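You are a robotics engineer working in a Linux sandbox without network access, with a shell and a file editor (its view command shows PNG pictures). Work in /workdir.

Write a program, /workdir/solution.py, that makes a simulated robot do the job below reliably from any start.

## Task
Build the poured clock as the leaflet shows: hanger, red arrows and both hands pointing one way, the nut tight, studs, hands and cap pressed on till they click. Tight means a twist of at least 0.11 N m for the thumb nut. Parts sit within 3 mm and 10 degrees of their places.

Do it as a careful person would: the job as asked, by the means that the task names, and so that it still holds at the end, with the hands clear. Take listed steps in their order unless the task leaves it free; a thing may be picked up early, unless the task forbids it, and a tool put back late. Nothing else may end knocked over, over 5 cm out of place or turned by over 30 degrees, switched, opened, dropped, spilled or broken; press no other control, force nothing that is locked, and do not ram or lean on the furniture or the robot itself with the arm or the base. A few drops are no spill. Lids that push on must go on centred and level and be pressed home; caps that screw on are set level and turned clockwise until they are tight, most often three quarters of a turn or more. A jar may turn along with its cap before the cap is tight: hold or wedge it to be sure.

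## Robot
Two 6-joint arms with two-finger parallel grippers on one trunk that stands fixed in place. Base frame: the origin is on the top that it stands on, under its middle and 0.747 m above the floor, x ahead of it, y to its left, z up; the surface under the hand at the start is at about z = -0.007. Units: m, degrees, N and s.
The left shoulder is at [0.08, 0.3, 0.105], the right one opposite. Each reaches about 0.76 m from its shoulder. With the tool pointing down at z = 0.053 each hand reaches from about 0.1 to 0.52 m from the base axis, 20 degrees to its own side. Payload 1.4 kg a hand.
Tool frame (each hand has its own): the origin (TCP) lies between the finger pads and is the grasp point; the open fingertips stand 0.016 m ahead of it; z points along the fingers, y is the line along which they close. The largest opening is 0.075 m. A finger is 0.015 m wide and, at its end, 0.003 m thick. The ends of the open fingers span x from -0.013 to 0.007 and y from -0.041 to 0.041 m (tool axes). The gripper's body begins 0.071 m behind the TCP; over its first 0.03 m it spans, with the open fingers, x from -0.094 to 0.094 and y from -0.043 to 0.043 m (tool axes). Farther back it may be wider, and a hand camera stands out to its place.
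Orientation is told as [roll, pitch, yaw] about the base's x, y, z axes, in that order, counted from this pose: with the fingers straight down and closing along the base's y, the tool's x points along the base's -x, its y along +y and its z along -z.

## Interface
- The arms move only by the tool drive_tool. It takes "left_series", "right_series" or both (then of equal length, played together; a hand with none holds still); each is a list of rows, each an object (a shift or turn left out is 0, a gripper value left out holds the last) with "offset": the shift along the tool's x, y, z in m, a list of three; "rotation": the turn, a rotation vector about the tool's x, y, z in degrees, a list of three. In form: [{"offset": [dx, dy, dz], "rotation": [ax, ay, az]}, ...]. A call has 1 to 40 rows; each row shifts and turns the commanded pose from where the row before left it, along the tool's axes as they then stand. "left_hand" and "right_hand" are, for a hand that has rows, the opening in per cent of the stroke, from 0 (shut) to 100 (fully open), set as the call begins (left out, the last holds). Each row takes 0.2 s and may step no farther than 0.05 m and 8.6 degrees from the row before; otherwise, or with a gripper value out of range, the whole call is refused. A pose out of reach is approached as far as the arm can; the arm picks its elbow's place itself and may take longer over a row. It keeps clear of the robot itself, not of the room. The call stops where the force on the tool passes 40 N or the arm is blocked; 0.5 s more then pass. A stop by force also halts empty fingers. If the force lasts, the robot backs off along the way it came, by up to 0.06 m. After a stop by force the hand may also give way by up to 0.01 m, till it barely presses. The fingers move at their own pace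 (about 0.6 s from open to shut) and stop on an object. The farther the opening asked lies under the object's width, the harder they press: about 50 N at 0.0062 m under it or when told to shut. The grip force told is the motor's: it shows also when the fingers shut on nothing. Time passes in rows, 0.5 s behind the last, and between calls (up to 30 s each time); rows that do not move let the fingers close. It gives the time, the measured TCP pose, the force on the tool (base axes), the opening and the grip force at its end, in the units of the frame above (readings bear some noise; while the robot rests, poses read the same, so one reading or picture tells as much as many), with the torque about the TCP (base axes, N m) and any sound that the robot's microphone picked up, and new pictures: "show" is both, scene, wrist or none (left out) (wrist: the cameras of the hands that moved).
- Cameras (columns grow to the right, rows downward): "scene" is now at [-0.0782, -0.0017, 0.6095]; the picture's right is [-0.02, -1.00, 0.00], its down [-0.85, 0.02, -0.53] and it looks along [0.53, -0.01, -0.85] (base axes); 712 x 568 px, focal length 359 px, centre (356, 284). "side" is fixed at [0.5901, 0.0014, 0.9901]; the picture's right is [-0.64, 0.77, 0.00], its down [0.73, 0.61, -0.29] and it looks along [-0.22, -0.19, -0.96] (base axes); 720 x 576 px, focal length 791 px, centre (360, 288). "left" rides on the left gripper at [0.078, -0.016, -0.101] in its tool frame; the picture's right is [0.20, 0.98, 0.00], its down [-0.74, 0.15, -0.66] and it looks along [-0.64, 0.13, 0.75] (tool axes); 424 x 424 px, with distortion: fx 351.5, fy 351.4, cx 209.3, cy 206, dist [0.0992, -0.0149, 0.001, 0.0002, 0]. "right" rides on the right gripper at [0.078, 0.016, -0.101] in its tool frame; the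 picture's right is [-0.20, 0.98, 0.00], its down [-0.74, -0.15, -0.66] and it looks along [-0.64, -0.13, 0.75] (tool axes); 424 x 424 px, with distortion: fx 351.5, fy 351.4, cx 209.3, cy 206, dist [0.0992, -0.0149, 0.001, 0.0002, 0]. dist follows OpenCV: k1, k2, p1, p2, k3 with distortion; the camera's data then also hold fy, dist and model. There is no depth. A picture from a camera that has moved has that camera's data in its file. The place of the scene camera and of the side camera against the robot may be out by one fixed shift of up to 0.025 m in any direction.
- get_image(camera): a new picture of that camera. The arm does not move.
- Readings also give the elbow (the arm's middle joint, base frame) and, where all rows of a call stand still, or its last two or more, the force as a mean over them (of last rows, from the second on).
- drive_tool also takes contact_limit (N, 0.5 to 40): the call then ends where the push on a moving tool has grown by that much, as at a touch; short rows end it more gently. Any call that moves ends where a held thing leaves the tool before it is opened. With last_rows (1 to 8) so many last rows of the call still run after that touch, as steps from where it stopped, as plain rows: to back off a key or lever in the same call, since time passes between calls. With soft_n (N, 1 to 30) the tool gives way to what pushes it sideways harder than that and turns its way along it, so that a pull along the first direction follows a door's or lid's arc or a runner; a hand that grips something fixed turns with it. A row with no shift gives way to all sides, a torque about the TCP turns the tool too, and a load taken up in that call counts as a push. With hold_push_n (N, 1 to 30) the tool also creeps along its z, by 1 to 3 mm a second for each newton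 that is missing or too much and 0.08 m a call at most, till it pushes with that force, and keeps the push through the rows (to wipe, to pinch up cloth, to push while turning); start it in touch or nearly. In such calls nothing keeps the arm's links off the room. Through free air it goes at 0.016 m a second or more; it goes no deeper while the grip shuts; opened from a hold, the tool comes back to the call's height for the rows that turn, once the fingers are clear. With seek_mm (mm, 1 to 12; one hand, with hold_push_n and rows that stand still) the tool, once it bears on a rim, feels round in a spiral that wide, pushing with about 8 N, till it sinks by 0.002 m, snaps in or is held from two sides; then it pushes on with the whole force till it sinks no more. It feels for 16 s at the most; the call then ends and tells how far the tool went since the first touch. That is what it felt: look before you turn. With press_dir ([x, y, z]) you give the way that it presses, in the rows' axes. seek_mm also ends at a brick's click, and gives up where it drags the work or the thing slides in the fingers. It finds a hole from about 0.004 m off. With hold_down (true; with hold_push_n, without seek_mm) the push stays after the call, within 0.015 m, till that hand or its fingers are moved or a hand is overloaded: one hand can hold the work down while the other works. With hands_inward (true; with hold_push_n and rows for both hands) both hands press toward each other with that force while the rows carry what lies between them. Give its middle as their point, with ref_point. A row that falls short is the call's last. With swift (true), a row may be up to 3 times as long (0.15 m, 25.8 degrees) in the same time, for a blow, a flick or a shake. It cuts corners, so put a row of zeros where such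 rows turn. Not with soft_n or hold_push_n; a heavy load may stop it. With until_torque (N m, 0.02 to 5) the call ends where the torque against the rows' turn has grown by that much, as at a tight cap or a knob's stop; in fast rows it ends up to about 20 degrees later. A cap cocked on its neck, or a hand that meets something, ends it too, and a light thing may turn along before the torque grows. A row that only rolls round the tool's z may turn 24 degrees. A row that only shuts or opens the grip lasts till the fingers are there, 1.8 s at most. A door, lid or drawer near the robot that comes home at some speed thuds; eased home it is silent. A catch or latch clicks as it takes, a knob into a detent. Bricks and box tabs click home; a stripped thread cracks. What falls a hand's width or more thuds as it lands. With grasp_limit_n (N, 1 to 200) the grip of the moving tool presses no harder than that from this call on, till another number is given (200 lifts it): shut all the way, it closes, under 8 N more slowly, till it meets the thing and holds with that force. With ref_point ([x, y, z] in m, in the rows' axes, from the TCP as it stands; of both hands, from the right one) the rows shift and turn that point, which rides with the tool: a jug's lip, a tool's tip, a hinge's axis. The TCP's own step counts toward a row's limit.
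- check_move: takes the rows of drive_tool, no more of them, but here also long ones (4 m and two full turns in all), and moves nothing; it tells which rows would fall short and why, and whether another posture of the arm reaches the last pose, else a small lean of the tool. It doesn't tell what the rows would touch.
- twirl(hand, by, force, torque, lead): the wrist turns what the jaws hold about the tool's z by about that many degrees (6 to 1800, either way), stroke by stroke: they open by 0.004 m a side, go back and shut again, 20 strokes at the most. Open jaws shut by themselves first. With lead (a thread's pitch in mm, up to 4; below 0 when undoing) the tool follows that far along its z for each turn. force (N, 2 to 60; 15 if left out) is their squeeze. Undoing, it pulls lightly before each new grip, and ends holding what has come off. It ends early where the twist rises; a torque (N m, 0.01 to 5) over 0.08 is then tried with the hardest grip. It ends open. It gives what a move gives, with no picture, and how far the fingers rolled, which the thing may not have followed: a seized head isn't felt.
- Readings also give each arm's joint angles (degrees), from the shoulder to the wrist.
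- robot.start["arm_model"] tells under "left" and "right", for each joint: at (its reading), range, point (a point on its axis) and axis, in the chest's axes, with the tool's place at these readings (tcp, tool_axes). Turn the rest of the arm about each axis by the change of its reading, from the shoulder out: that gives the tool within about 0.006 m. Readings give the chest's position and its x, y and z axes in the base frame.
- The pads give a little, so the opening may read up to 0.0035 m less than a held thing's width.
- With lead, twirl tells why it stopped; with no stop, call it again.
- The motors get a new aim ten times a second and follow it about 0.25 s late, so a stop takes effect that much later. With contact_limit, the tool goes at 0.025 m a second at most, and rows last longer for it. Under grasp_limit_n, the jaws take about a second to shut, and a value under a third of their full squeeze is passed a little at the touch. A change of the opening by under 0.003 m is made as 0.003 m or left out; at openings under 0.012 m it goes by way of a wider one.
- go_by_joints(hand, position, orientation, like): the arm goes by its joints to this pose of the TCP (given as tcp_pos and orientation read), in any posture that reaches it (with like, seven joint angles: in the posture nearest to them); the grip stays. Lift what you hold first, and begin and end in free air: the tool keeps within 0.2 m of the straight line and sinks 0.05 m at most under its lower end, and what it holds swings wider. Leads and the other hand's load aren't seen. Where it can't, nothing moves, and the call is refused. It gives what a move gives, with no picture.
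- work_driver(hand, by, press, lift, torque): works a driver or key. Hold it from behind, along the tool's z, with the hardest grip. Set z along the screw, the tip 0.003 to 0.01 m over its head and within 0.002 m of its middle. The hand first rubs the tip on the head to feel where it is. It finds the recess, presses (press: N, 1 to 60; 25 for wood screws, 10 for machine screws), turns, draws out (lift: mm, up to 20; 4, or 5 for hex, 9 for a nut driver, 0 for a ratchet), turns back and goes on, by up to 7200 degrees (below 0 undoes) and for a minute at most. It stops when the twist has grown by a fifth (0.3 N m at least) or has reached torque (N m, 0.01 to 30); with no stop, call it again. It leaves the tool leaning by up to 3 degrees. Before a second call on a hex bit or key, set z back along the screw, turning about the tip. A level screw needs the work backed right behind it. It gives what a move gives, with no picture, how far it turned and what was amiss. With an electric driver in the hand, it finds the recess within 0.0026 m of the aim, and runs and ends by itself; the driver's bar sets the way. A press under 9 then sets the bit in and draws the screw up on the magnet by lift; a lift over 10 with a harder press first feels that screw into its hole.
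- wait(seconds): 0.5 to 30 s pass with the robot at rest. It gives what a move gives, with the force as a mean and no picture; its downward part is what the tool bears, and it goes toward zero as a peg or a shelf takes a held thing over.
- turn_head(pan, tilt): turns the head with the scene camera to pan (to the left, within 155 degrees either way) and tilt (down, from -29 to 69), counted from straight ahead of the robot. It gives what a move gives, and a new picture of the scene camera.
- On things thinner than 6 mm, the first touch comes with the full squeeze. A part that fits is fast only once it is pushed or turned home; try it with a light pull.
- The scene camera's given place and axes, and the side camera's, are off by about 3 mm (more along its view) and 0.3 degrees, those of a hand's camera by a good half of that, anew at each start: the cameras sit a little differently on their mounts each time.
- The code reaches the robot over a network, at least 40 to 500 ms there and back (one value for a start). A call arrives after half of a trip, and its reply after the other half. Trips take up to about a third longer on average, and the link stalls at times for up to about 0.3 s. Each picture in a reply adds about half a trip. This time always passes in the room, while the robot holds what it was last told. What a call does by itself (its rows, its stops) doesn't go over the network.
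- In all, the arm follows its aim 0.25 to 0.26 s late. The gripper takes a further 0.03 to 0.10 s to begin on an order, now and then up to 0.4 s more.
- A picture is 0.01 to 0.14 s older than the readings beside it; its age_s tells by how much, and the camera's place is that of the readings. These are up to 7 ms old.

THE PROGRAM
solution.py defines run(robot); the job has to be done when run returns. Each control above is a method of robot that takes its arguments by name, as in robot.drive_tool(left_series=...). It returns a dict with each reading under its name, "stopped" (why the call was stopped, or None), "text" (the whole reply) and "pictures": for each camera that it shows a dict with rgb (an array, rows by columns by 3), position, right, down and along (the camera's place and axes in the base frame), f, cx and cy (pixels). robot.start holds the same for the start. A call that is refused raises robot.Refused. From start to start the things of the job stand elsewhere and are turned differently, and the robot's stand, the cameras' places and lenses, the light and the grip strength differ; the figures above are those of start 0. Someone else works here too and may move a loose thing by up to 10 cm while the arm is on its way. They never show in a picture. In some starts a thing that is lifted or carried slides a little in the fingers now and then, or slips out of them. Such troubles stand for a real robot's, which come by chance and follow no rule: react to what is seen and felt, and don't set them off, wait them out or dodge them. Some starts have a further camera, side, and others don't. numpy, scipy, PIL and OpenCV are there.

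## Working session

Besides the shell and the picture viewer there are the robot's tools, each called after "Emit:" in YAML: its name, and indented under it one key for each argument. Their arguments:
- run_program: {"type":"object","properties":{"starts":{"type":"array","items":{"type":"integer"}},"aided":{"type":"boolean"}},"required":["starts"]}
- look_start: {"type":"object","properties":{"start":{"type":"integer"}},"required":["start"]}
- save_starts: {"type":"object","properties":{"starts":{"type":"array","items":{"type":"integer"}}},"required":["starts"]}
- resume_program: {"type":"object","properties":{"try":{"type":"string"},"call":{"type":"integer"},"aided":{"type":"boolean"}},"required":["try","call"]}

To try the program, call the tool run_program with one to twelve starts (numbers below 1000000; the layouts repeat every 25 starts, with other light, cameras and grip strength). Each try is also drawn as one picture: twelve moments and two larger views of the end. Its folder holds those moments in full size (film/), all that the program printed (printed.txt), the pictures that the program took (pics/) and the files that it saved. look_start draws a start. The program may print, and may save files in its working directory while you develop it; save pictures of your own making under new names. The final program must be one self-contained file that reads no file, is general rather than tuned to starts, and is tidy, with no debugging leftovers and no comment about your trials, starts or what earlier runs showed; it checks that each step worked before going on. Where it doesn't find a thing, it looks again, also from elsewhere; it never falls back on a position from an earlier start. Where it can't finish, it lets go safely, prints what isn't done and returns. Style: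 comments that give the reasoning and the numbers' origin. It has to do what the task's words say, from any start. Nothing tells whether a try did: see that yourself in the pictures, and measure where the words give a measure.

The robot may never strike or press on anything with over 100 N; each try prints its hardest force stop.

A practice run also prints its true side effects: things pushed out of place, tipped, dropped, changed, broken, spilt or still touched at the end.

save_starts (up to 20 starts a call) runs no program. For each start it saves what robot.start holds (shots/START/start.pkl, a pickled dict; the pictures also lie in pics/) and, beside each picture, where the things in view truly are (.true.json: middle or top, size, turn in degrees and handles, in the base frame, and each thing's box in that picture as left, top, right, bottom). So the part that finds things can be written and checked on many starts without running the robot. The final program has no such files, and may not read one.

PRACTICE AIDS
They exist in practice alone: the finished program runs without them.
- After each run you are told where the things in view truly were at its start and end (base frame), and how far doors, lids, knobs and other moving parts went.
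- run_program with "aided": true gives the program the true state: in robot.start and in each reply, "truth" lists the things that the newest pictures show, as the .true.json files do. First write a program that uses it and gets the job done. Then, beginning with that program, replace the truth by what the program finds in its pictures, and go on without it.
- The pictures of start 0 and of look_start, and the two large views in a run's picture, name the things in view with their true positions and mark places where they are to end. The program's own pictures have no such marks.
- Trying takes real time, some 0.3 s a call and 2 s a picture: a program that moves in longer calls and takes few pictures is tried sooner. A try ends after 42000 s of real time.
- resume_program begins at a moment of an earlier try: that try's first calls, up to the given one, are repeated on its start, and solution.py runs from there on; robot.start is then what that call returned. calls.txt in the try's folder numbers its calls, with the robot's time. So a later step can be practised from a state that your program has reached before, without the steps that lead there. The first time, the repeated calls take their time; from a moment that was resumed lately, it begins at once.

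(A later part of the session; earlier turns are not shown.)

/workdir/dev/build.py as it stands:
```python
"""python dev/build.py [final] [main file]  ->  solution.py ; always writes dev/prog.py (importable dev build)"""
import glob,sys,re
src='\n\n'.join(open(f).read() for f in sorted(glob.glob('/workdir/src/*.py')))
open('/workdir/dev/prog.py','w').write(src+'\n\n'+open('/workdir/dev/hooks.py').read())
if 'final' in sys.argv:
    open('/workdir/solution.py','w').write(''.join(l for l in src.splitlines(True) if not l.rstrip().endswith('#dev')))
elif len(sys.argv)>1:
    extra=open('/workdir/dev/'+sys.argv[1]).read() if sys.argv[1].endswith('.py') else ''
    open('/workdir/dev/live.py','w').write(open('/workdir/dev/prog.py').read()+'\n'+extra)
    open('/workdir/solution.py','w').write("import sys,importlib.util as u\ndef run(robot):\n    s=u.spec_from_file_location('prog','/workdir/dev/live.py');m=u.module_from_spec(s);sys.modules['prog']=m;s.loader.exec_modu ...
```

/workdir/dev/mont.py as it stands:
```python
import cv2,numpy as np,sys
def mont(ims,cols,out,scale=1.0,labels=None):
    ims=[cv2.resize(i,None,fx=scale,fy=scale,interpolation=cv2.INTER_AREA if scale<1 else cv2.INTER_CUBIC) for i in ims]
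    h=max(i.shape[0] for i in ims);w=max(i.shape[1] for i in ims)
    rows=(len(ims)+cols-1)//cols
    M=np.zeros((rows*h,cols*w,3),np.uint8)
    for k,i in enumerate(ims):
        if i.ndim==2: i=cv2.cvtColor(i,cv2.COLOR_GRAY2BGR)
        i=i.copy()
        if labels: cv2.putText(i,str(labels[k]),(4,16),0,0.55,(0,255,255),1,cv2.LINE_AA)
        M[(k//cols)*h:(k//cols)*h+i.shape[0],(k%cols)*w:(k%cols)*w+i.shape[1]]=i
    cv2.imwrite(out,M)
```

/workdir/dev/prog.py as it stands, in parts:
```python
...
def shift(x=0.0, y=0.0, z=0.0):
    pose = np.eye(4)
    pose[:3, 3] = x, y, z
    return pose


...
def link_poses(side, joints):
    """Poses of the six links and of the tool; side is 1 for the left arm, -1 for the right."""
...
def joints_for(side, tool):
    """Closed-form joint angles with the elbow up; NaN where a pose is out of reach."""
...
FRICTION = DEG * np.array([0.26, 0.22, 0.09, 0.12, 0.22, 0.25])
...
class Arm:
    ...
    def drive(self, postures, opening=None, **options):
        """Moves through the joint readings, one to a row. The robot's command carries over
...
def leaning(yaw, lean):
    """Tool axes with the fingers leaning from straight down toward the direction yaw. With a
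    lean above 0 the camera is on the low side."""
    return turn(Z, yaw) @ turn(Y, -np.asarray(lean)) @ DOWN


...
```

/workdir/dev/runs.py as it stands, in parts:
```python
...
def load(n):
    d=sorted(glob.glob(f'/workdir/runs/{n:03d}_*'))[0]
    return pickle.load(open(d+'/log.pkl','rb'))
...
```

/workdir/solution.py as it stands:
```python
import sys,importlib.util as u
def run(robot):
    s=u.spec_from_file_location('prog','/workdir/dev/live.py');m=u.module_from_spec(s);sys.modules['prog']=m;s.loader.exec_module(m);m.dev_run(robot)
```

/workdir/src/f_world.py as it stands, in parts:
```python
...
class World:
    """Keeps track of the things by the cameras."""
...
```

View /workdir/v/a.png

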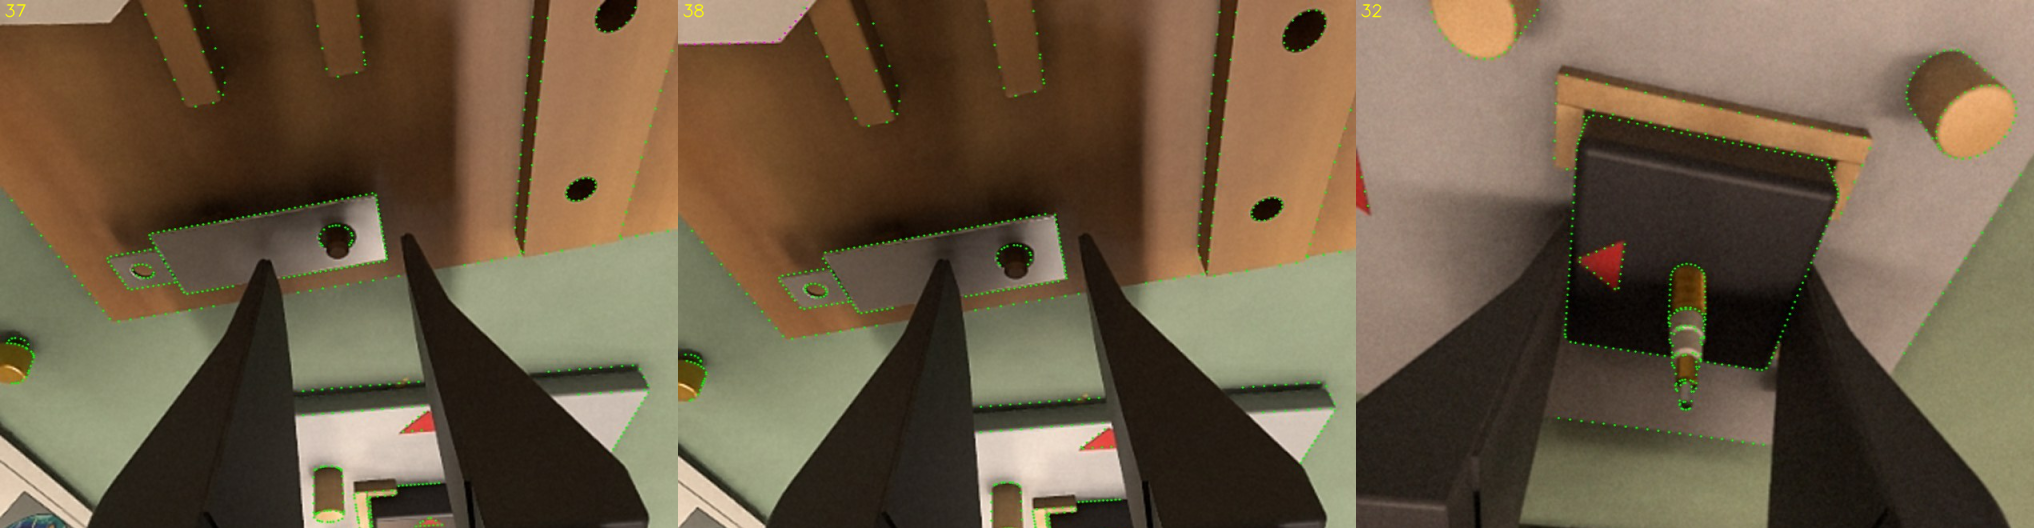

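```bash
cd /workdir/dev; cat > m2.py <<'E'
def main(robot,j):
    w=World(robot);D=[];rng=np.random.default_rng(1)
    for a,P in zip(w.arms,([330,100,90],[300,-250,90])):
        T=shift(*P)@leaning(np.arctan2(P[1]-300*a.side,P[0]-60),.15);q=joints_for(a.side,T);a.drive(np.linspace(a.aim,q,12));FRICTION[:]=0
        for style in range(4):
            d=np.zeros(3)
            for k in range(45):
                d=.9*d+rng.normal(0,1.5,3)*(k%5!=4);g=joints_for(a.side,shift(*d)@T)
                rows=[[g],[g,g],np.linspace(a.aim,g,5)[1:],[g]*6][style];r=a.drive(rows)
                D.append((a.side,style,g,a.joints,a.command[:3,3],a.reading[:3,3],r[a.name+'_ft_force'],r[a.name+'_joint angles']))
    pickle.dump(D,open('D.pkl','wb'))
E
python build.py m2.py
```

```text
(no output)
```

Emit:
run_program:
  starts: [7]

```text
start 7: the program ran to its end; ended at 517 s after 362 calls; force stops 0; side effects: none; picture: runs/009_start7/film.png
truly, at the start (base frame, m): clock holder middle [0.336, 0.043, 0.012], turned 177.0 degrees; clock movement middle [0.144, 0.11, 0.024], turned -157.0 degrees; steel hanger middle [0.378, -0.145, 0.014], turned -87.0 degrees; rubber washer middle [0.24, -0.152, 0.015], turned -177.0 degrees; poured dial middle [0.278, 0.254, 0.033], turned -174.0 degrees; steel washer middle [0.242, -0.202, 0.015], turned -177.0 degrees; thumb nut middle [0.245, -0.252, 0.018], turned -177.0 degrees; hour stud middle [0.177, -0.104, 0.003], turned -33.0 degrees; hour stud middle [0.191, -0.219, 0.003], turned 3.0 degrees; hour stud middle [0.474, -0.099, 0.003], turned -26.0 degrees; hour stud middle [0.248, -0.332, 0.003], turned -30.0 degrees; hour hand middle [0.399, -0.209, 0.017], turned 93.0 degrees; minute hand middle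 [0.388, -0.259, 0.017], turned 93.0 degrees; red cap middle [0.144, -0.146, 0.002], turned -157.0 degrees; parts board middle [0.328, -0.208, 0.008], turned -87.0 degrees; leaflet middle [0.612, 0.135, 0.128], turned -92.0 degrees
truly, at the end (base frame, m): clock holder middle [0.408, 0.11, 0.012], turned 174.0 degrees; clock movement middle [0.144, 0.11, 0.024], turned -157.0 degrees; steel hanger middle [0.378, -0.145, 0.014], turned -87.0 degrees; rubber washer middle [0.24, -0.152, 0.015], turned -177.0 degrees; poured dial middle [0.278, 0.254, 0.033], turned -174.0 degrees; steel washer middle [0.242, -0.202, 0.015], turned -177.0 degrees; thumb nut middle [0.245, -0.252, 0.018], turned -177.0 degrees; hour stud middle [0.177, -0.104, 0.003], turned -33.0 degrees; hour stud middle [0.191, -0.219, 0.003], turned 3.0 degrees; hour stud middle [0.474, -0.099, 0.003], turned -26.0 degrees; hour stud middle [0.248, -0.332, 0.003], turned -30.0 degrees; hour hand middle [0.399, -0.209, 0.017], turned 93.0 degrees; minute hand middle [0.388, -0.259, 0.017], turned 93.0 degrees; red cap middle [0.144, -0.146, 0.002], turned -157.0 degrees; parts board middle [0.328, -0.208, 0.008], turned -87.0 degrees; leaflet middle [0.612, 0.135, 0.128], turned -92.0 degrees
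```

```bash
cd /workdir/dev; tail -1 ../runs/009*/log.txt; cat >> mont.py <<'E'
def plot(series,W=640,H=200,lab=''):
    im=np.full((H,W,3),255,np.uint8);lo=min(s.min() for s,c in series);hi=max(s.max() for s,c in series)+1e-9
    for s,c in series:
        p=np.c_[np.linspace(5,W-5,len(s)),H-5-(s-lo)/(hi-lo)*(H-10)];cv2.polylines(im,[(p*16).astype(np.int32)],False,c,1,cv2.LINE_AA,4)
    cv2.putText(im,f'{lab} {lo:.2f}..{hi:.2f}',(5,12),0,.4,(0,0,0));return im
E
cat > s4.py <<'E'
import pickle,numpy as np;from mont import *
D=pickle.load(open('../runs/009_start7/D.pkl','rb'));E=[d for d in D if d[0]==1];g,q,c,r=[np.array([e[k] for e in E]) for k in(2,3,4,5)]
ims=[plot([(c[:,k],(0,0,0)),(r[:,k],(255,0,0))],1800,170,'xyz'[k]) for k in(2,)]+[plot([(g[:,k]*57.3,(0,0,0)),(q[:,k]*57.3,(255,0,0))],1800,170,f'J{k+1}') for k in range(5)]
mont(ims,1,'../v/a.png')
E
python s4.py
```

```text
end 362 calls 0 pictures real 238s cpu 2s
```

View /workdir/v/a.png

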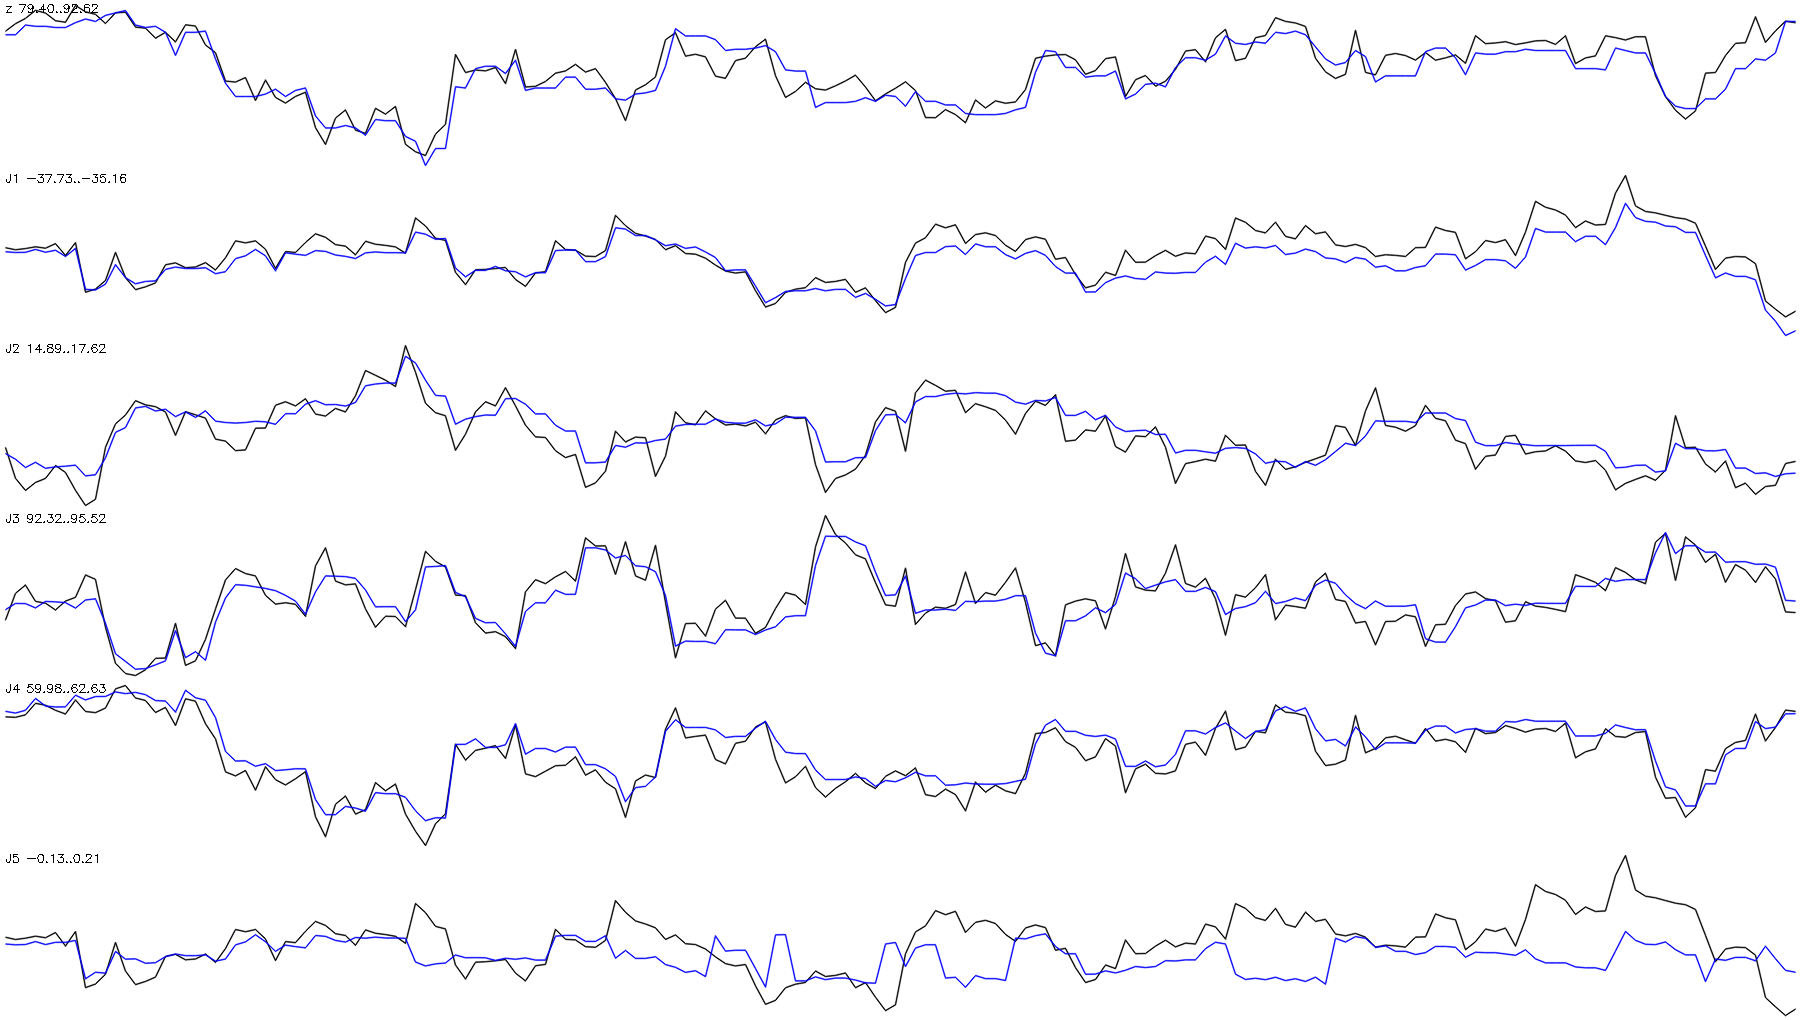

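```bash
cd /workdir/dev; cat > s4.py <<'E'
import pickle,numpy as np;from mont import *;from prog import link_poses,LINKS
D=pickle.load(open('../runs/009_start7/D.pkl','rb'))
def play(g,L):
    p=[g[0]]
    for v in g[1:]: p.append(np.clip(p[-1],v-L,v+L))
    return np.diff(p)
ims=[]
for side in(1,-1):
  E=[d for d in D if d[0]==side];st,g,q,c,r,F=[np.array([e[k] for e in E]) for k in(1,2,3,4,5,6)];Lk=link_poses(side,g[0]);g=g*57.3;q=q*57.3
  J=np.array([np.cross(l[:3,a],Lk[6][:3,3]-l[:3,3]) for l,(_,a) in zip(Lk,LINKS)])/57.3;R=np.diff(q,axis=0)
  for k in range(4):
    y=np.diff(q[:,k]);A=np.array([play(g[:,k],L) for L in(0,.08,.16,.25,.35,.5)]).T;x=np.linalg.lstsq(A,y,rcond=None)[0];e=y-A@x;R[:,k]=e
    print(side,k,x,x.sum().round(2),'res',np.array([e[st[1:]==s].std() for s in range(4)]).round(3),'ac',np.corrcoef(e[1:],e[:-1])[0,1].round(2))
  print('tcp res',(R@J).std(0),'small steps',(R@J)[3::5].std(0))
  if side==1:
    for k in range(3): ims.append(plot([((c-r)[:,k],(0,0,0)),(-F[:,k],(255,0,0))],1800,200,'xyz'[k]))
mont(ims,1,'../v/a.png')
E
python s4.py
```

```text
1 0 [ 0.37  0.31 -0.27  0.32  0.27 -0.04] 0.95 res [0.05 0.04 0.08 0.05] ac -0.35
1 1 [ 0.07  0.09  0.06 -0.25  0.76  0.14] 0.86 res [0.07 0.06 0.06 0.04] ac -0.16
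1 2 [ 0.03 -0.    0.15  0.41  0.3   0.02] 0.91 res [0.11 0.11 0.13 0.14] ac -0.18
1 3 [ 0.08  0.18  0.17  0.24  0.34 -0.08] 0.93 res [0.08 0.09 0.1  0.07] ac -0.18
tcp res [0.41 0.36 0.45] small steps [0.3  0.29 0.34]
-1 0 [ 0.56 -0.05 -0.01  0.05  0.31  0.03] 0.89 res [0.08 0.1  0.09 0.09] ac -0.37
-1 1 [0.04 0.01 0.32 0.13 0.29 0.08] 0.86 res [0.09 0.06 0.07 0.07] ac -0.19
-1 2 [-0.1   0.13  0.31  0.03  0.42  0.16] 0.95 res [0.11 0.09 0.1  0.08] ac -0.21
-1 3 [ 0.18 -0.04  0.42  0.35 -0.25  0.28] 0.93 res [0.08 0.08 0.06 0.07] ac -0.24
tcp res [0.4  0.43 0.42] small steps [0.27 0.29 0.28]
```

View /workdir/v/a.png

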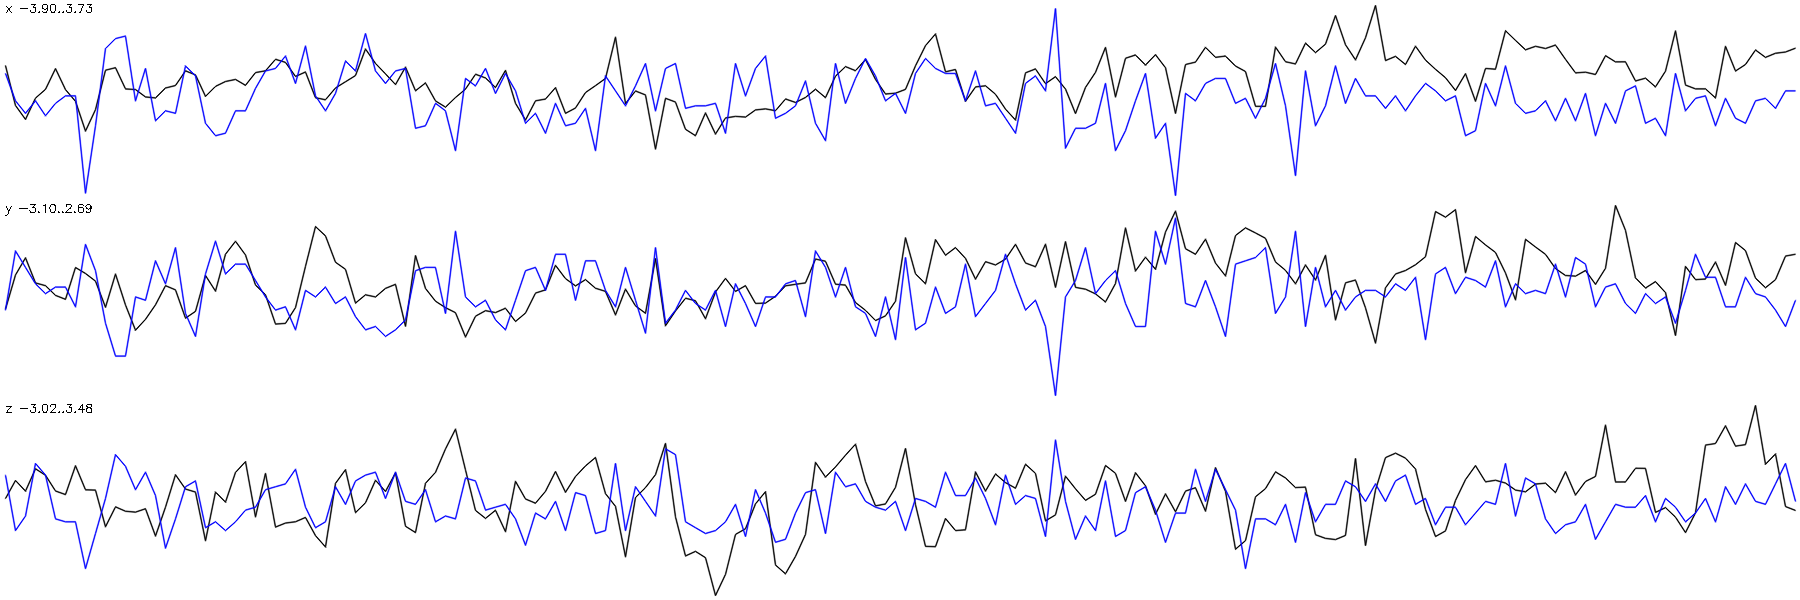

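```bash
cd /workdir && ls && wc -l src/*.py dev/*.py && ls runs && df -h . | tail -1
```

```text
dev
pics
runs
shots
solution.py
src
start0
v
   131 src/a_base.py
   224 src/b_shapes.py
    99 src/c_belief.py
   239 src/d_vision.py
   159 src/e_arm.py
   161 src/f_world.py
   175 src/g_motion.py
    93 src/h_search.py
   134 src/i_handling.py
    25 dev/armfit.py
    15 dev/avg_side.py
    10 dev/build.py
    43 dev/cam.py
    29 dev/colors.py
    34 dev/dialba.py
    13 dev/ed.py
    24 dev/fing.py
    34 dev/fingba.py
    36 dev/fingba2.py
    94 dev/geo.py
    55 dev/geoba.py
     7 dev/gr.py
    61 dev/hooks.py
    85 dev/kin.py
     9 dev/lay.py
    13 dev/lf.py
  1506 dev/live.py
    17 dev/m1.py
    11 dev/m2.py
    17 dev/mont.py
    10 dev/ov.py
  1494 dev/prog.py
    29 dev/r1.py
     3 dev/r2.py
     7 dev/runs.py
    17 dev/s4.py
    30 dev/step.py
    15 dev/step2.py
    11 dev/step3.py
    12 dev/t_cls.py
    18 dev/t_head.py
     8 dev/truth.py
  5207 total
003_start7
004_start7
005_start7
006_start10
006_start13
006_start16
007_start7
008_start7
009_start7
/dev/vda        252G  2.6G   79G   4% /
```

```bash
cd /workdir && cat src/a_base.py src/b_shapes.py src/c_belief.py
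```

```text
"""Builds the poured clock of the leaflet.

The arms are soft and their readings are some degrees out, while the parts fit within
tenths of a millimetre. So one Kalman filter keeps the errors of both arms and of the
cameras together with the poses of all things, and every picture updates it by fitting the
things' edges. Each part is brought over its seat by that filter, finds the last half
millimetre by touch, and is looked at again before the next one is taken.

Lengths are millimetres and angles radians, except at the robot's interface.
"""
import copy
import itertools

import cv2
import numpy as np
from numpy.linalg import inv, norm
from scipy.spatial import ConvexHull
from scipy.spatial.transform import Rotation

DEG = np.pi / 180
X, Y, Z = range(3)


class Trouble(Exception):
    """A step did not work out; it may be tried again."""


# ------------------------------------------------------------------ poses

def shift(x=0.0, y=0.0, z=0.0):
    pose = np.eye(4)
    pose[:3, 3] = x, y, z
    return pose


def turn(axis, angle):
    """The pose turned about one axis; an array of angles gives an array of poses."""
    pose = np.tile(np.eye(4), np.shape(angle) + (1, 1))
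    a, b = (axis + 1) % 3, (axis + 2) % 3
    pose[..., a, a] = pose[..., b, b] = np.cos(angle)
    pose[..., b, a] = np.sin(angle)
    pose[..., a, b] = -np.sin(angle)
    return pose


def twist(six):
    """Shift and rotation vector as a pose."""
    six = np.asarray(six, float)
    pose = np.tile(np.eye(4), six.shape[:-1] + (1, 1))
    pose[..., :3, :3] = Rotation.from_rotvec(six[..., 3:]).as_matrix()
    pose[..., :3, 3] = six[..., :3]
    return pose


def untwist(pose):
    return np.r_[pose[:3, 3], Rotation.from_matrix(pose[:3, :3]).as_rotvec()]


def apply(pose, points):
    return points @ np.swapaxes(pose[..., :3, :3], -1, -2) + pose[..., None, :3, 3]


def adjoint(pose):
    """Carries a small twist from the pose's own axes to the axes it is given in."""
    out = np.zeros((6, 6))
    out[:3, :3] = out[3:, 3:] = pose[:3, :3]
    out[:3, 3:] = np.cross(pose[:3, 3], pose[:3, :3].T).T
    return out


def wrap(angle):
    return (angle + np.pi) % (2 * np.pi) - np.pi


def yaw_of(pose):
    return np.arctan2(pose[1, 0] - pose[0, 1], pose[0, 0] + pose[1, 1])


def tilt_of(pose):
    return np.arccos(np.clip(pose[2, 2], -1, 1))


def upright(pose):
    """The pose with its tilt taken out."""
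    return shift(*pose[:3, 3]) @ turn(Z, yaw_of(pose))


# ------------------------------------------------------------------ arm kinematics

# Offset and axis of each joint, and the joints' ranges, as in robot.start["arm_model"].
# The fingers stand 44 mm off the last joint's axis.
LINKS = [((60, 0, 105), Z), ((20, 0, 0), Y), ((0, 0, 264), Y),
         ((-60, 0, 245), Y), ((0, 0, 74), X), ((0, 0, 0), Z)]
TCP = np.array([44, 0, 166.2])
ARM_Y = 300
RANGES = DEG * np.array([[-148, -88, 2, -88, -88, -118], [148, 118, 175, 88, 88, 118]])
STROKE = 75
DOWN = turn(Y, np.pi)                   # the tool's axes with the fingers straight down


def link_poses(side, joints):
    """Poses of the six links and of the tool; side is 1 for the left arm, -1 for the right."""
    pose, poses = shift(y=side * ARM_Y), []
    for k, (offset, axis) in enumerate(LINKS):
        pose = pose @ shift(*offset) @ turn(axis, joints[..., k])
        poses.append(pose)
    return poses + [pose @ shift(*TCP)]


def joints_for(side, tool):
    """Closed-form joint angles with the elbow up; NaN where a pose is out of reach."""
    wrist = tool[..., :3, 3] - tool[..., :3, :3] @ TCP - LINKS[0][0] - [0, side * ARM_Y, 0]
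    swivel = np.arctan2(wrist[..., 1], wrist[..., 0])
    hand = turn(Z, -swivel) @ tool
    pitch = np.arctan2(hand[..., 0, 2], hand[..., 2, 2]) % (2 * np.pi)
    out = norm(wrist[..., :2], axis=-1) - 20 - 74 * np.sin(pitch)
    up = wrist[..., 2] - 74 * np.cos(pitch)
    upper, fore = 264, np.hypot(245, 60)
    cosine = (out ** 2 + up ** 2 - upper ** 2 - fore ** 2) / (2 * upper * fore)
    bend = np.arccos(np.where(abs(cosine) < 1, cosine, np.nan))
    shoulder = np.arctan2(out, up) - np.arctan2(fore * np.sin(bend), upper + fore * cosine)
    elbow = bend + np.arctan2(60, 245)
    return np.stack([swivel, shoulder, elbow, pitch - shoulder - elbow,
                     np.arcsin(np.clip(-hand[..., 1, 2], -1, 1)),
                     np.arctan2(hand[..., 1, 0], hand[..., 1, 1])], -1)


def joint_room(joints):
    """How far the joint nearest to its end stop is from it; negative if out of reach."""
    room = np.minimum(joints - RANGES[0], RANGES[1] - joints).min(-1)
    return np.nan_to_num(room, nan=-1.0)
# ------------------------------------------------------------------ shapes

TABLE, GREY, DARK, PAPER, WOOD, GOLD, RED, BLUE = range(8)      # colour classes


def box(x0, x1, y0, y1):
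    (x0, x1), (y0, y1) = sorted((x0, x1)), sorted((y0, y1))
    return np.array([[x0, y0], [x1, y0], [x1, y1], [x0, y1]], float)


def circle(diameter, x=0.0, y=0.0, corners=32):
    """A polygon whose sides touch the circle."""
    angle = (np.arange(corners) + 0.5) * 2 * np.pi / corners
    return [x, y] + diameter / 2 / np.cos(np.pi / corners) * np.c_[np.cos(angle), np.sin(angle)]


def grid(xs, ys):
    return np.array(list(itertools.product(xs, ys)), float)


def at_height(outline, z):
    return np.c_[outline, np.full(len(outline), z)]


class Shape:
    """What a thing looks like: edge points, convex solids and spots of known colour."""

    def __init__(self, spacing):
        self.spacing = spacing
        self.edges = np.zeros((0, 13))      # point, direction, both faces' normals, is it sharp
        self.spots = np.zeros((0, 5))       # point, colour class, weight (below 0: not this class)
        self.solids = []                    # each as its planes' equations and its corners
        self.corners = np.zeros((0, 3))

    def line(self, start, end, left=(0, 0, 1), right=(0, 0, 1), sharp=True):
        way = np.subtract(end, start)
        count = max(1, round(norm(way) / self.spacing))
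        points = start + np.outer((np.arange(count) + 0.5) / count, way)
        rest = np.tile(np.r_[way / norm(way), left, right, sharp], (count, 1))
        self.edges = np.r_[self.edges, np.c_[points, rest]]
        return self

    def mark(self, outline, z):
        """An outline on a level face: a print or the mouth of a hole."""
        points = at_height(outline, z)
        for start, end in zip(points, np.roll(points, -1, 0)):
            self.line(start, end)
        return self

    def solid(self, corners):
        self.solids.append((np.unique(ConvexHull(corners).equations.round(5), axis=0), corners))
        self.corners = np.r_[self.corners, corners]
        return self

    def loft(self, levels):
        """A convex body through (outline, height, sharp) levels. Edges that are not sharp,
        or have no contrast across them, count only where they form the silhouette."""
        rings = np.array([at_height(outline, z) for outline, z, _ in levels])
        ahead = np.roll(rings, -1, 1)
        faces = np.cross(ahead[:-1] - rings[:-1], rings[1:] - rings[:-1])
        faces /= norm(faces, axis=2, keepdims=True)
        lid = np.broadcast_to([0.0, 0.0, 1.0], faces[:1].shape)
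        faces = np.r_[-lid, faces, lid]
        for level, k in np.ndindex(rings.shape[:2]):
            below, above = faces[level], faces[level + 1]
            self.line(rings[level, k], ahead[level, k], below[k], above[k], levels[level][2])
            if level:
                self.line(rings[level - 1, k], rings[level, k], below[k - 1], below[k], False)
        return self.solid(rings[:, ::max(1, rings.shape[1] // 16)].reshape(-1, 3))

    def prism(self, outline, z0, z1, sharp_top=True):
        return self.loft([(outline, z0, False), (outline, z1, sharp_top)])

    def lathe(self, profile):
        return self.loft([(circle(diameter), z, False) for diameter, z in profile])

    def colour(self, kind, points, z, weight=1.0):
        points = at_height(np.reshape(points, (-1, 2)), z)
        rest = np.tile([kind, weight / len(points)], (len(points), 1))
        self.spots = np.r_[self.spots, np.c_[points, rest]]
        return self

    def arrow(self, half_width, base, tip, z, weight):
        outline = np.array([[-half_width, base], [half_width, base], [0, tip]])
        return self.mark(outline, z).colour(RED, 0.3 * outline + 0.7 * outline.mean(0), z, weight)


# All sizes below were measured by fitting these shapes to close pictures of the kit.
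# Each thing's origin is under its axis, and its arrow or tip points along +y.

def holder_shape():
    shape = Shape(4).prism(box(-85, 85, -75, 100), 0, 11.7).arrow(11.8, 80.4, 97.1, 12, 0.5)
    bracket = [(34.7, -34.7), (34.7, 34.7), (14.1, 34.7), (14.1, 28.8),
               (28.8, 28.8), (28.8, -28.8), (14.1, -28.8), (14.1, -34.7)]
    for sx in (-1, 1):
        shape.mark(np.multiply(bracket, [sx, 1]), 18.2)
        bars = [box(sx * 28.8, sx * 34.7, -34.7, 34.7)]
        for sy in (-1, 1):
            shape.prism(circle(13.7, sx * 46.1, sy * 46.1), 12, 33)
            bars.append(box(sx * 14.1, sx * 28.8, sy * 28.8, sy * 34.7))
        for bar in bars:
            shape.solid(np.r_[at_height(bar, 12), at_height(bar, 18.2)])
    plate = np.r_[grid((-73, 73), (-63, -25, 12, 50, 88)), grid((-30, 30), (-63, 88)), [[0, 62]]]
    around = np.r_[grid((-99, 99), (-55, 12, 80)), grid((-65, 0, 65), (-89, 114))]
    return shape.colour(GREY, plate, 12).colour(GREY, around, 12, -0.7)


def board_shape():
    shape = Shape(4).prism(box(-90, 90, -110, 110), 0, 7.6).prism(box(-80, 80, -42, -18), 8, 18)
    for y in (20, 50):
        shape.prism(box(-19.9, 79.7, y - 3.8, y + 3.8), 8, 17.7)
    for x in (-60, -20, 20, 60):
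        shape.mark(circle(6.6, x, -30, 16), 18)
    for name in ("hanger", "rubber washer", "steel washer", "thumb nut"):
        peg = circle(6, *ON_BOARD[name][:2], 8)
        shape.solid(np.r_[at_height(peg, 8), at_height(peg, 24.5)])
    wood = np.r_[grid((-80, 80), (-100, -60, 0, 60, 100)), grid((-30, 25), (-55, 0, 100))]
    around = np.r_[grid((-104, 104), (-90, 0, 90)), grid((-70, 0, 70), (-124, 124))]
    return shape.colour(WOOD, wood, 8).colour(WOOD, around, 8, -0.7)


def dial_shape():
    shape = Shape(3).prism(circle(150, corners=96), 0, 5, False).mark(circle(8.6), 5)
    for hour in range(12):
        outline = box(-1.2, 1.2, 56.9, 69.2) if hour % 3 else circle(6.5, 0, 60, 24)
        shape.mark(outline @ turn(Z, hour * 30 * DEG)[:2, :2], 5)
    shape.colour(BLUE, np.r_[circle(125, corners=12), circle(40, corners=5)], 5)
    shape.colour(BLUE, circle(178, corners=12), 5, -0.7).colour(BLUE, [0, 37.5], 5, -0.3)
    return shape.arrow(6.1, 33.1, 46, 5, 0.5)


def movement_shape():
    def rounded(inset):                 # 56 mm square, its edges rounded by 2.5 mm
        arcs = circle(2 * (2.5 - inset), corners=16)
        return arcs + 25.5 * np.sign(arcs)

    profile = [(0.7, 0.7), (0, 2.5), (0, 14.5), (0.2, 15.5), (0.7, 16.3), (1.5, 16.8), (2.3, 17)]
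    shape = Shape(2).loft([(rounded(inset), z, False) for inset, z in profile])
    for (_, z0), (diameter, z1) in zip([(0, 17)] + SHAFT, SHAFT):
        shape.prism(circle(diameter, corners=24), z0, z1)
    shape.colour(DARK, np.r_[grid((-20, 20), (-20, 0, 20)), [[0, -20]]], 17)
    return shape.colour(DARK, circle(104, corners=10), 10, -1).arrow(7.4, 15.8, 26.3, 17, 0.8)


def washer_shape(diameter, height, kind):
    shape = Shape(1).prism(circle(diameter, corners=48), 0, height, False)
    shape.mark(circle(8.6), height).colour(kind, circle(diameter / 2 + 4.3, corners=8), height)
    return shape.colour(kind, circle(diameter + 12, corners=8), height / 2, -0.7)


def nut_shape():
    shape = Shape(1).prism(circle(22.5, corners=48), 0, 8).mark(circle(8.5), 8)
    return shape.colour(GOLD, circle(16, corners=8), 8).colour(GOLD, circle(40, corners=8), 4, -0.7)


def hanger_shape():
    shape = Shape(1.5).prism(box(-11, 11, -12, 46), 0, 1.2, False)
    shape.prism(box(-5.9, 5.9, 46, 60), 0, 1.2, False)
    shape.mark(circle(8.6), 1.2).mark(circle(5.3, 0, 53, 16), 1.2)
    shape.colour(GREY, grid((-7, 7), (-7, 10, 25, 40)), 1.2)
    return shape.colour(GREY, grid((-17, 17), (-7, 10, 25, 40)), 0, -0.7)


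def hand_shape(hole, half_width, widest, length, kind):
    blade = [(3, 6), (half_width, widest), (0, length), (-half_width, widest), (-3, 6)]
    shape = Shape(1.5).prism(circle(15), 0, 6.5).mark(circle(hole, corners=24), 6.5)
    shape.prism(np.array(blade), 0, 1.3, False)
    along = np.linspace(12, widest, 4)
    shape.colour(kind, grid([0], along), 1.3, 0.6).colour(kind, circle(10, corners=6), 6.5, 0.4)
    return shape.colour(kind, grid((-13, 13), along), 0, -0.7)


def knob_shape(profile, kind):
    """A stud or the cap: 12 mm wide and round."""
    top = profile[-1][1]
    shape = Shape(1).lathe(profile).colour(kind, circle(5, corners=6), top)
    return shape.colour(kind, circle(30, corners=8), top - 5, -0.7)


def leaflet_shape():
    """An A3 sheet that leans back on its foot; the origin is under its front edge."""
    foot, top = box(-210, 210, 0, 136), box(-210, 210, 134, 136)
    shape = Shape(6).loft([(foot, 0, False), (top, 265, False)])
    shape.solid(np.r_[at_height(box(-210, 210, 0, 195), 0), at_height(foot, 3)])
    for part in (0.07, 0.36, 0.65, 0.94):
        y, z = [134 * part - 1], 265 * part
        shape.colour(PAPER, grid(np.linspace(-195, 195, 7), y), z, 0.25)
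        shape.colour(PAPER, grid((-232, 232), y), z, -0.08)
    shape.colour(PAPER, grid((-150, 0, 150), [145]), 287, -0.2)
    return shape.colour(TABLE, grid(np.linspace(-195, 195, 7), [-14]), 0, 0.4)


def finger_outline(opening):
    """Lines of both fingers that their camera sees against the background, in tool axes."""
    lines = ([(6, 0, 13.8), (-3.2, 0, 13.8)],
             [(-4.23, 0, 13.8), (-20.4, 0.29, -4), (-36.4, 1.4, -22), (-51.55, 2.5, -38)],
             [(7, 2.92, 13), (7.1, 7.52, -13.2), (7.2, 20.7, -45)],
             [(7, 0.4, 13.8), (7, 2.2, 13.8)])
    shape = Shape(1.5)
    for side, line in itertools.product((-1, 1), lines):
        points = np.add(line, [0, opening / 2, 0]) * [1, side, 1]
        for start, end in zip(points, points[1:]):
            shape.line(start, end, (1, 0, 0), (1, 0, 0))
    return shape


# The movement's shaft from the thread up to the pin: diameter and height of each step.
SHAFT = [(8, 33.1), (7.2, 38.6), (5.8, 45.6), (4, 52.3), (2.2, 57)]
# Where the parts lie on the parts board, 18 mm over its underside: x, y and turn.
ON_BOARD = {"hanger": (-60, 30, 0), "rubber washer": (-60, -85, 0),
            "steel washer": (-10, -85, 0), "thumb nut": (40, -85, 0),
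            "hour hand": (5, 88, np.pi), "minute hand": (55, 88, np.pi)}
SHAPES = {
    "holder": holder_shape(), "board": board_shape(), "dial": dial_shape(),
    "movement": movement_shape(), "leaflet": leaflet_shape(), "hanger": hanger_shape(),
    "puck": Shape(3).prism(circle(76, corners=64), 0, 35).colour(WOOD, circle(50, corners=8), 35),
    "rubber washer": washer_shape(24, 3, DARK), "steel washer": washer_shape(20, 1.6, GREY),
    "thumb nut": nut_shape(),
    "hour hand": hand_shape(6, 6.4, 27.7, 40, GREY),
    "minute hand": hand_shape(4.2, 4.4, 47.6, 68, GOLD),
    "stud": knob_shape([(12, 4.6), (12, 12.2), (11.1, 13.3), (9, 13.7)], GOLD)
    .lathe([(6, 0), (6, 4.6)]),
    "cap": knob_shape([(12, 0), (12, 9), (4, 12)], RED),
}
# ------------------------------------------------------------------ what is known, and how well

def doubt(xy=0.0, z=0.0, tilt=0.0, yaw=0.0):
    """Standard deviations of a pose; the angles are given in degrees."""
    return np.array([xy, xy, z, tilt * DEG, tilt * DEG, yaw * DEG])


class Belief:
    """One Kalman filter over all unknowns, so that what a picture tells of one thing also
    corrects the arm that took it and everything that arm has seen before."""

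    def __init__(self):
        self.mean = np.zeros(0)
        self.cov = np.zeros((0, 0))

    def add(self, sigmas):
        index = len(self.mean) + np.arange(len(sigmas))
        self.mean = np.pad(self.mean, (0, len(index)))
        self.cov = np.pad(self.cov, (0, len(index)))
        self.fade(index, 0, sigmas)
        return index

    def fade(self, index, kept, sigmas):
        """These unknowns keep that share of their value and get fresh noise."""
        scale = np.ones(len(self.mean))
        scale[index] = kept
        self.mean = self.mean * scale
        self.cov = self.cov * np.outer(scale, scale)
        self.cov[index, index] += np.square(sigmas)

    def gain(self, rows):
        """Kalman gain for measurement rows that are scaled to unit noise."""
        spread = self.cov @ rows.T
        return spread @ inv(rows @ spread + np.eye(len(rows)))

    def update(self, rows, misses):
        gain = self.gain(rows)
        self.mean = self.mean + gain @ misses
        cov = self.cov - gain @ (rows @ self.cov)
        self.cov = (cov + cov.T) / 2


class Frame:
    """A pose that is known, with some doubt, relative to a parent frame."""

    def __init__(self, belief, parent, local, sigmas):
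        self.belief, self.parent, self.local = belief, parent, local
        self.index = belief.add(sigmas)

    def state(self):
        """The pose in base axes and its twist for a change of each unknown."""
        if self.parent:
            base, slopes = self.parent.state()
        else:
            base, slopes = np.eye(4), np.zeros((6, len(self.belief.mean)))
        error = self.belief.mean[self.index]
        slopes[:, self.index] = adjoint(base @ self.local @ shift(*error[:3]))
        return base @ self.local @ twist(error), slopes

    @property
    def pose(self):
        return self.state()[0]

    def seen_from(self, other):
        """The pose in the other's axes, with the slopes in its own."""
        (pose, slopes), (base, base_slopes) = self.state(), other.state()
        return inv(base) @ pose, adjoint(inv(pose)) @ (slopes - base_slopes)

    def within(self, other):
        return inv(other.pose) @ self.pose

    def put(self, parent, local, sigmas):
        """Forgets where it was."""
        self.parent, self.local = parent, local
        self.belief.fade(self.index, 0, sigmas)

    def loosen(self, sigmas):
        self.belief.fade(self.index, 1, sigmas)

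    def hand_over(self, parent, step=np.eye(4)):
        """From now on it moves with another parent; what is known of it is kept. A step in
        its own axes corrects a pose that was taken for a look-alike."""
        local, slopes = self.seen_from(parent)
        self.parent, self.local = parent, local @ step
        change = np.eye(len(self.belief.mean))
        change[self.index] = adjoint(inv(step)) @ slopes
        self.belief.cov = change @ self.belief.cov @ change.T
        self.belief.mean = self.belief.mean.copy()
        self.belief.mean[self.index] = 0


class Thing(Frame):
    def __init__(self, belief, name, shape):
        super().__init__(belief, None, np.eye(4), doubt())
        self.name, self.shape = name, shape

    def rests_on(self, other):
        parent = self.parent
        return parent is other or isinstance(parent, Thing) and parent.rests_on(other)
```

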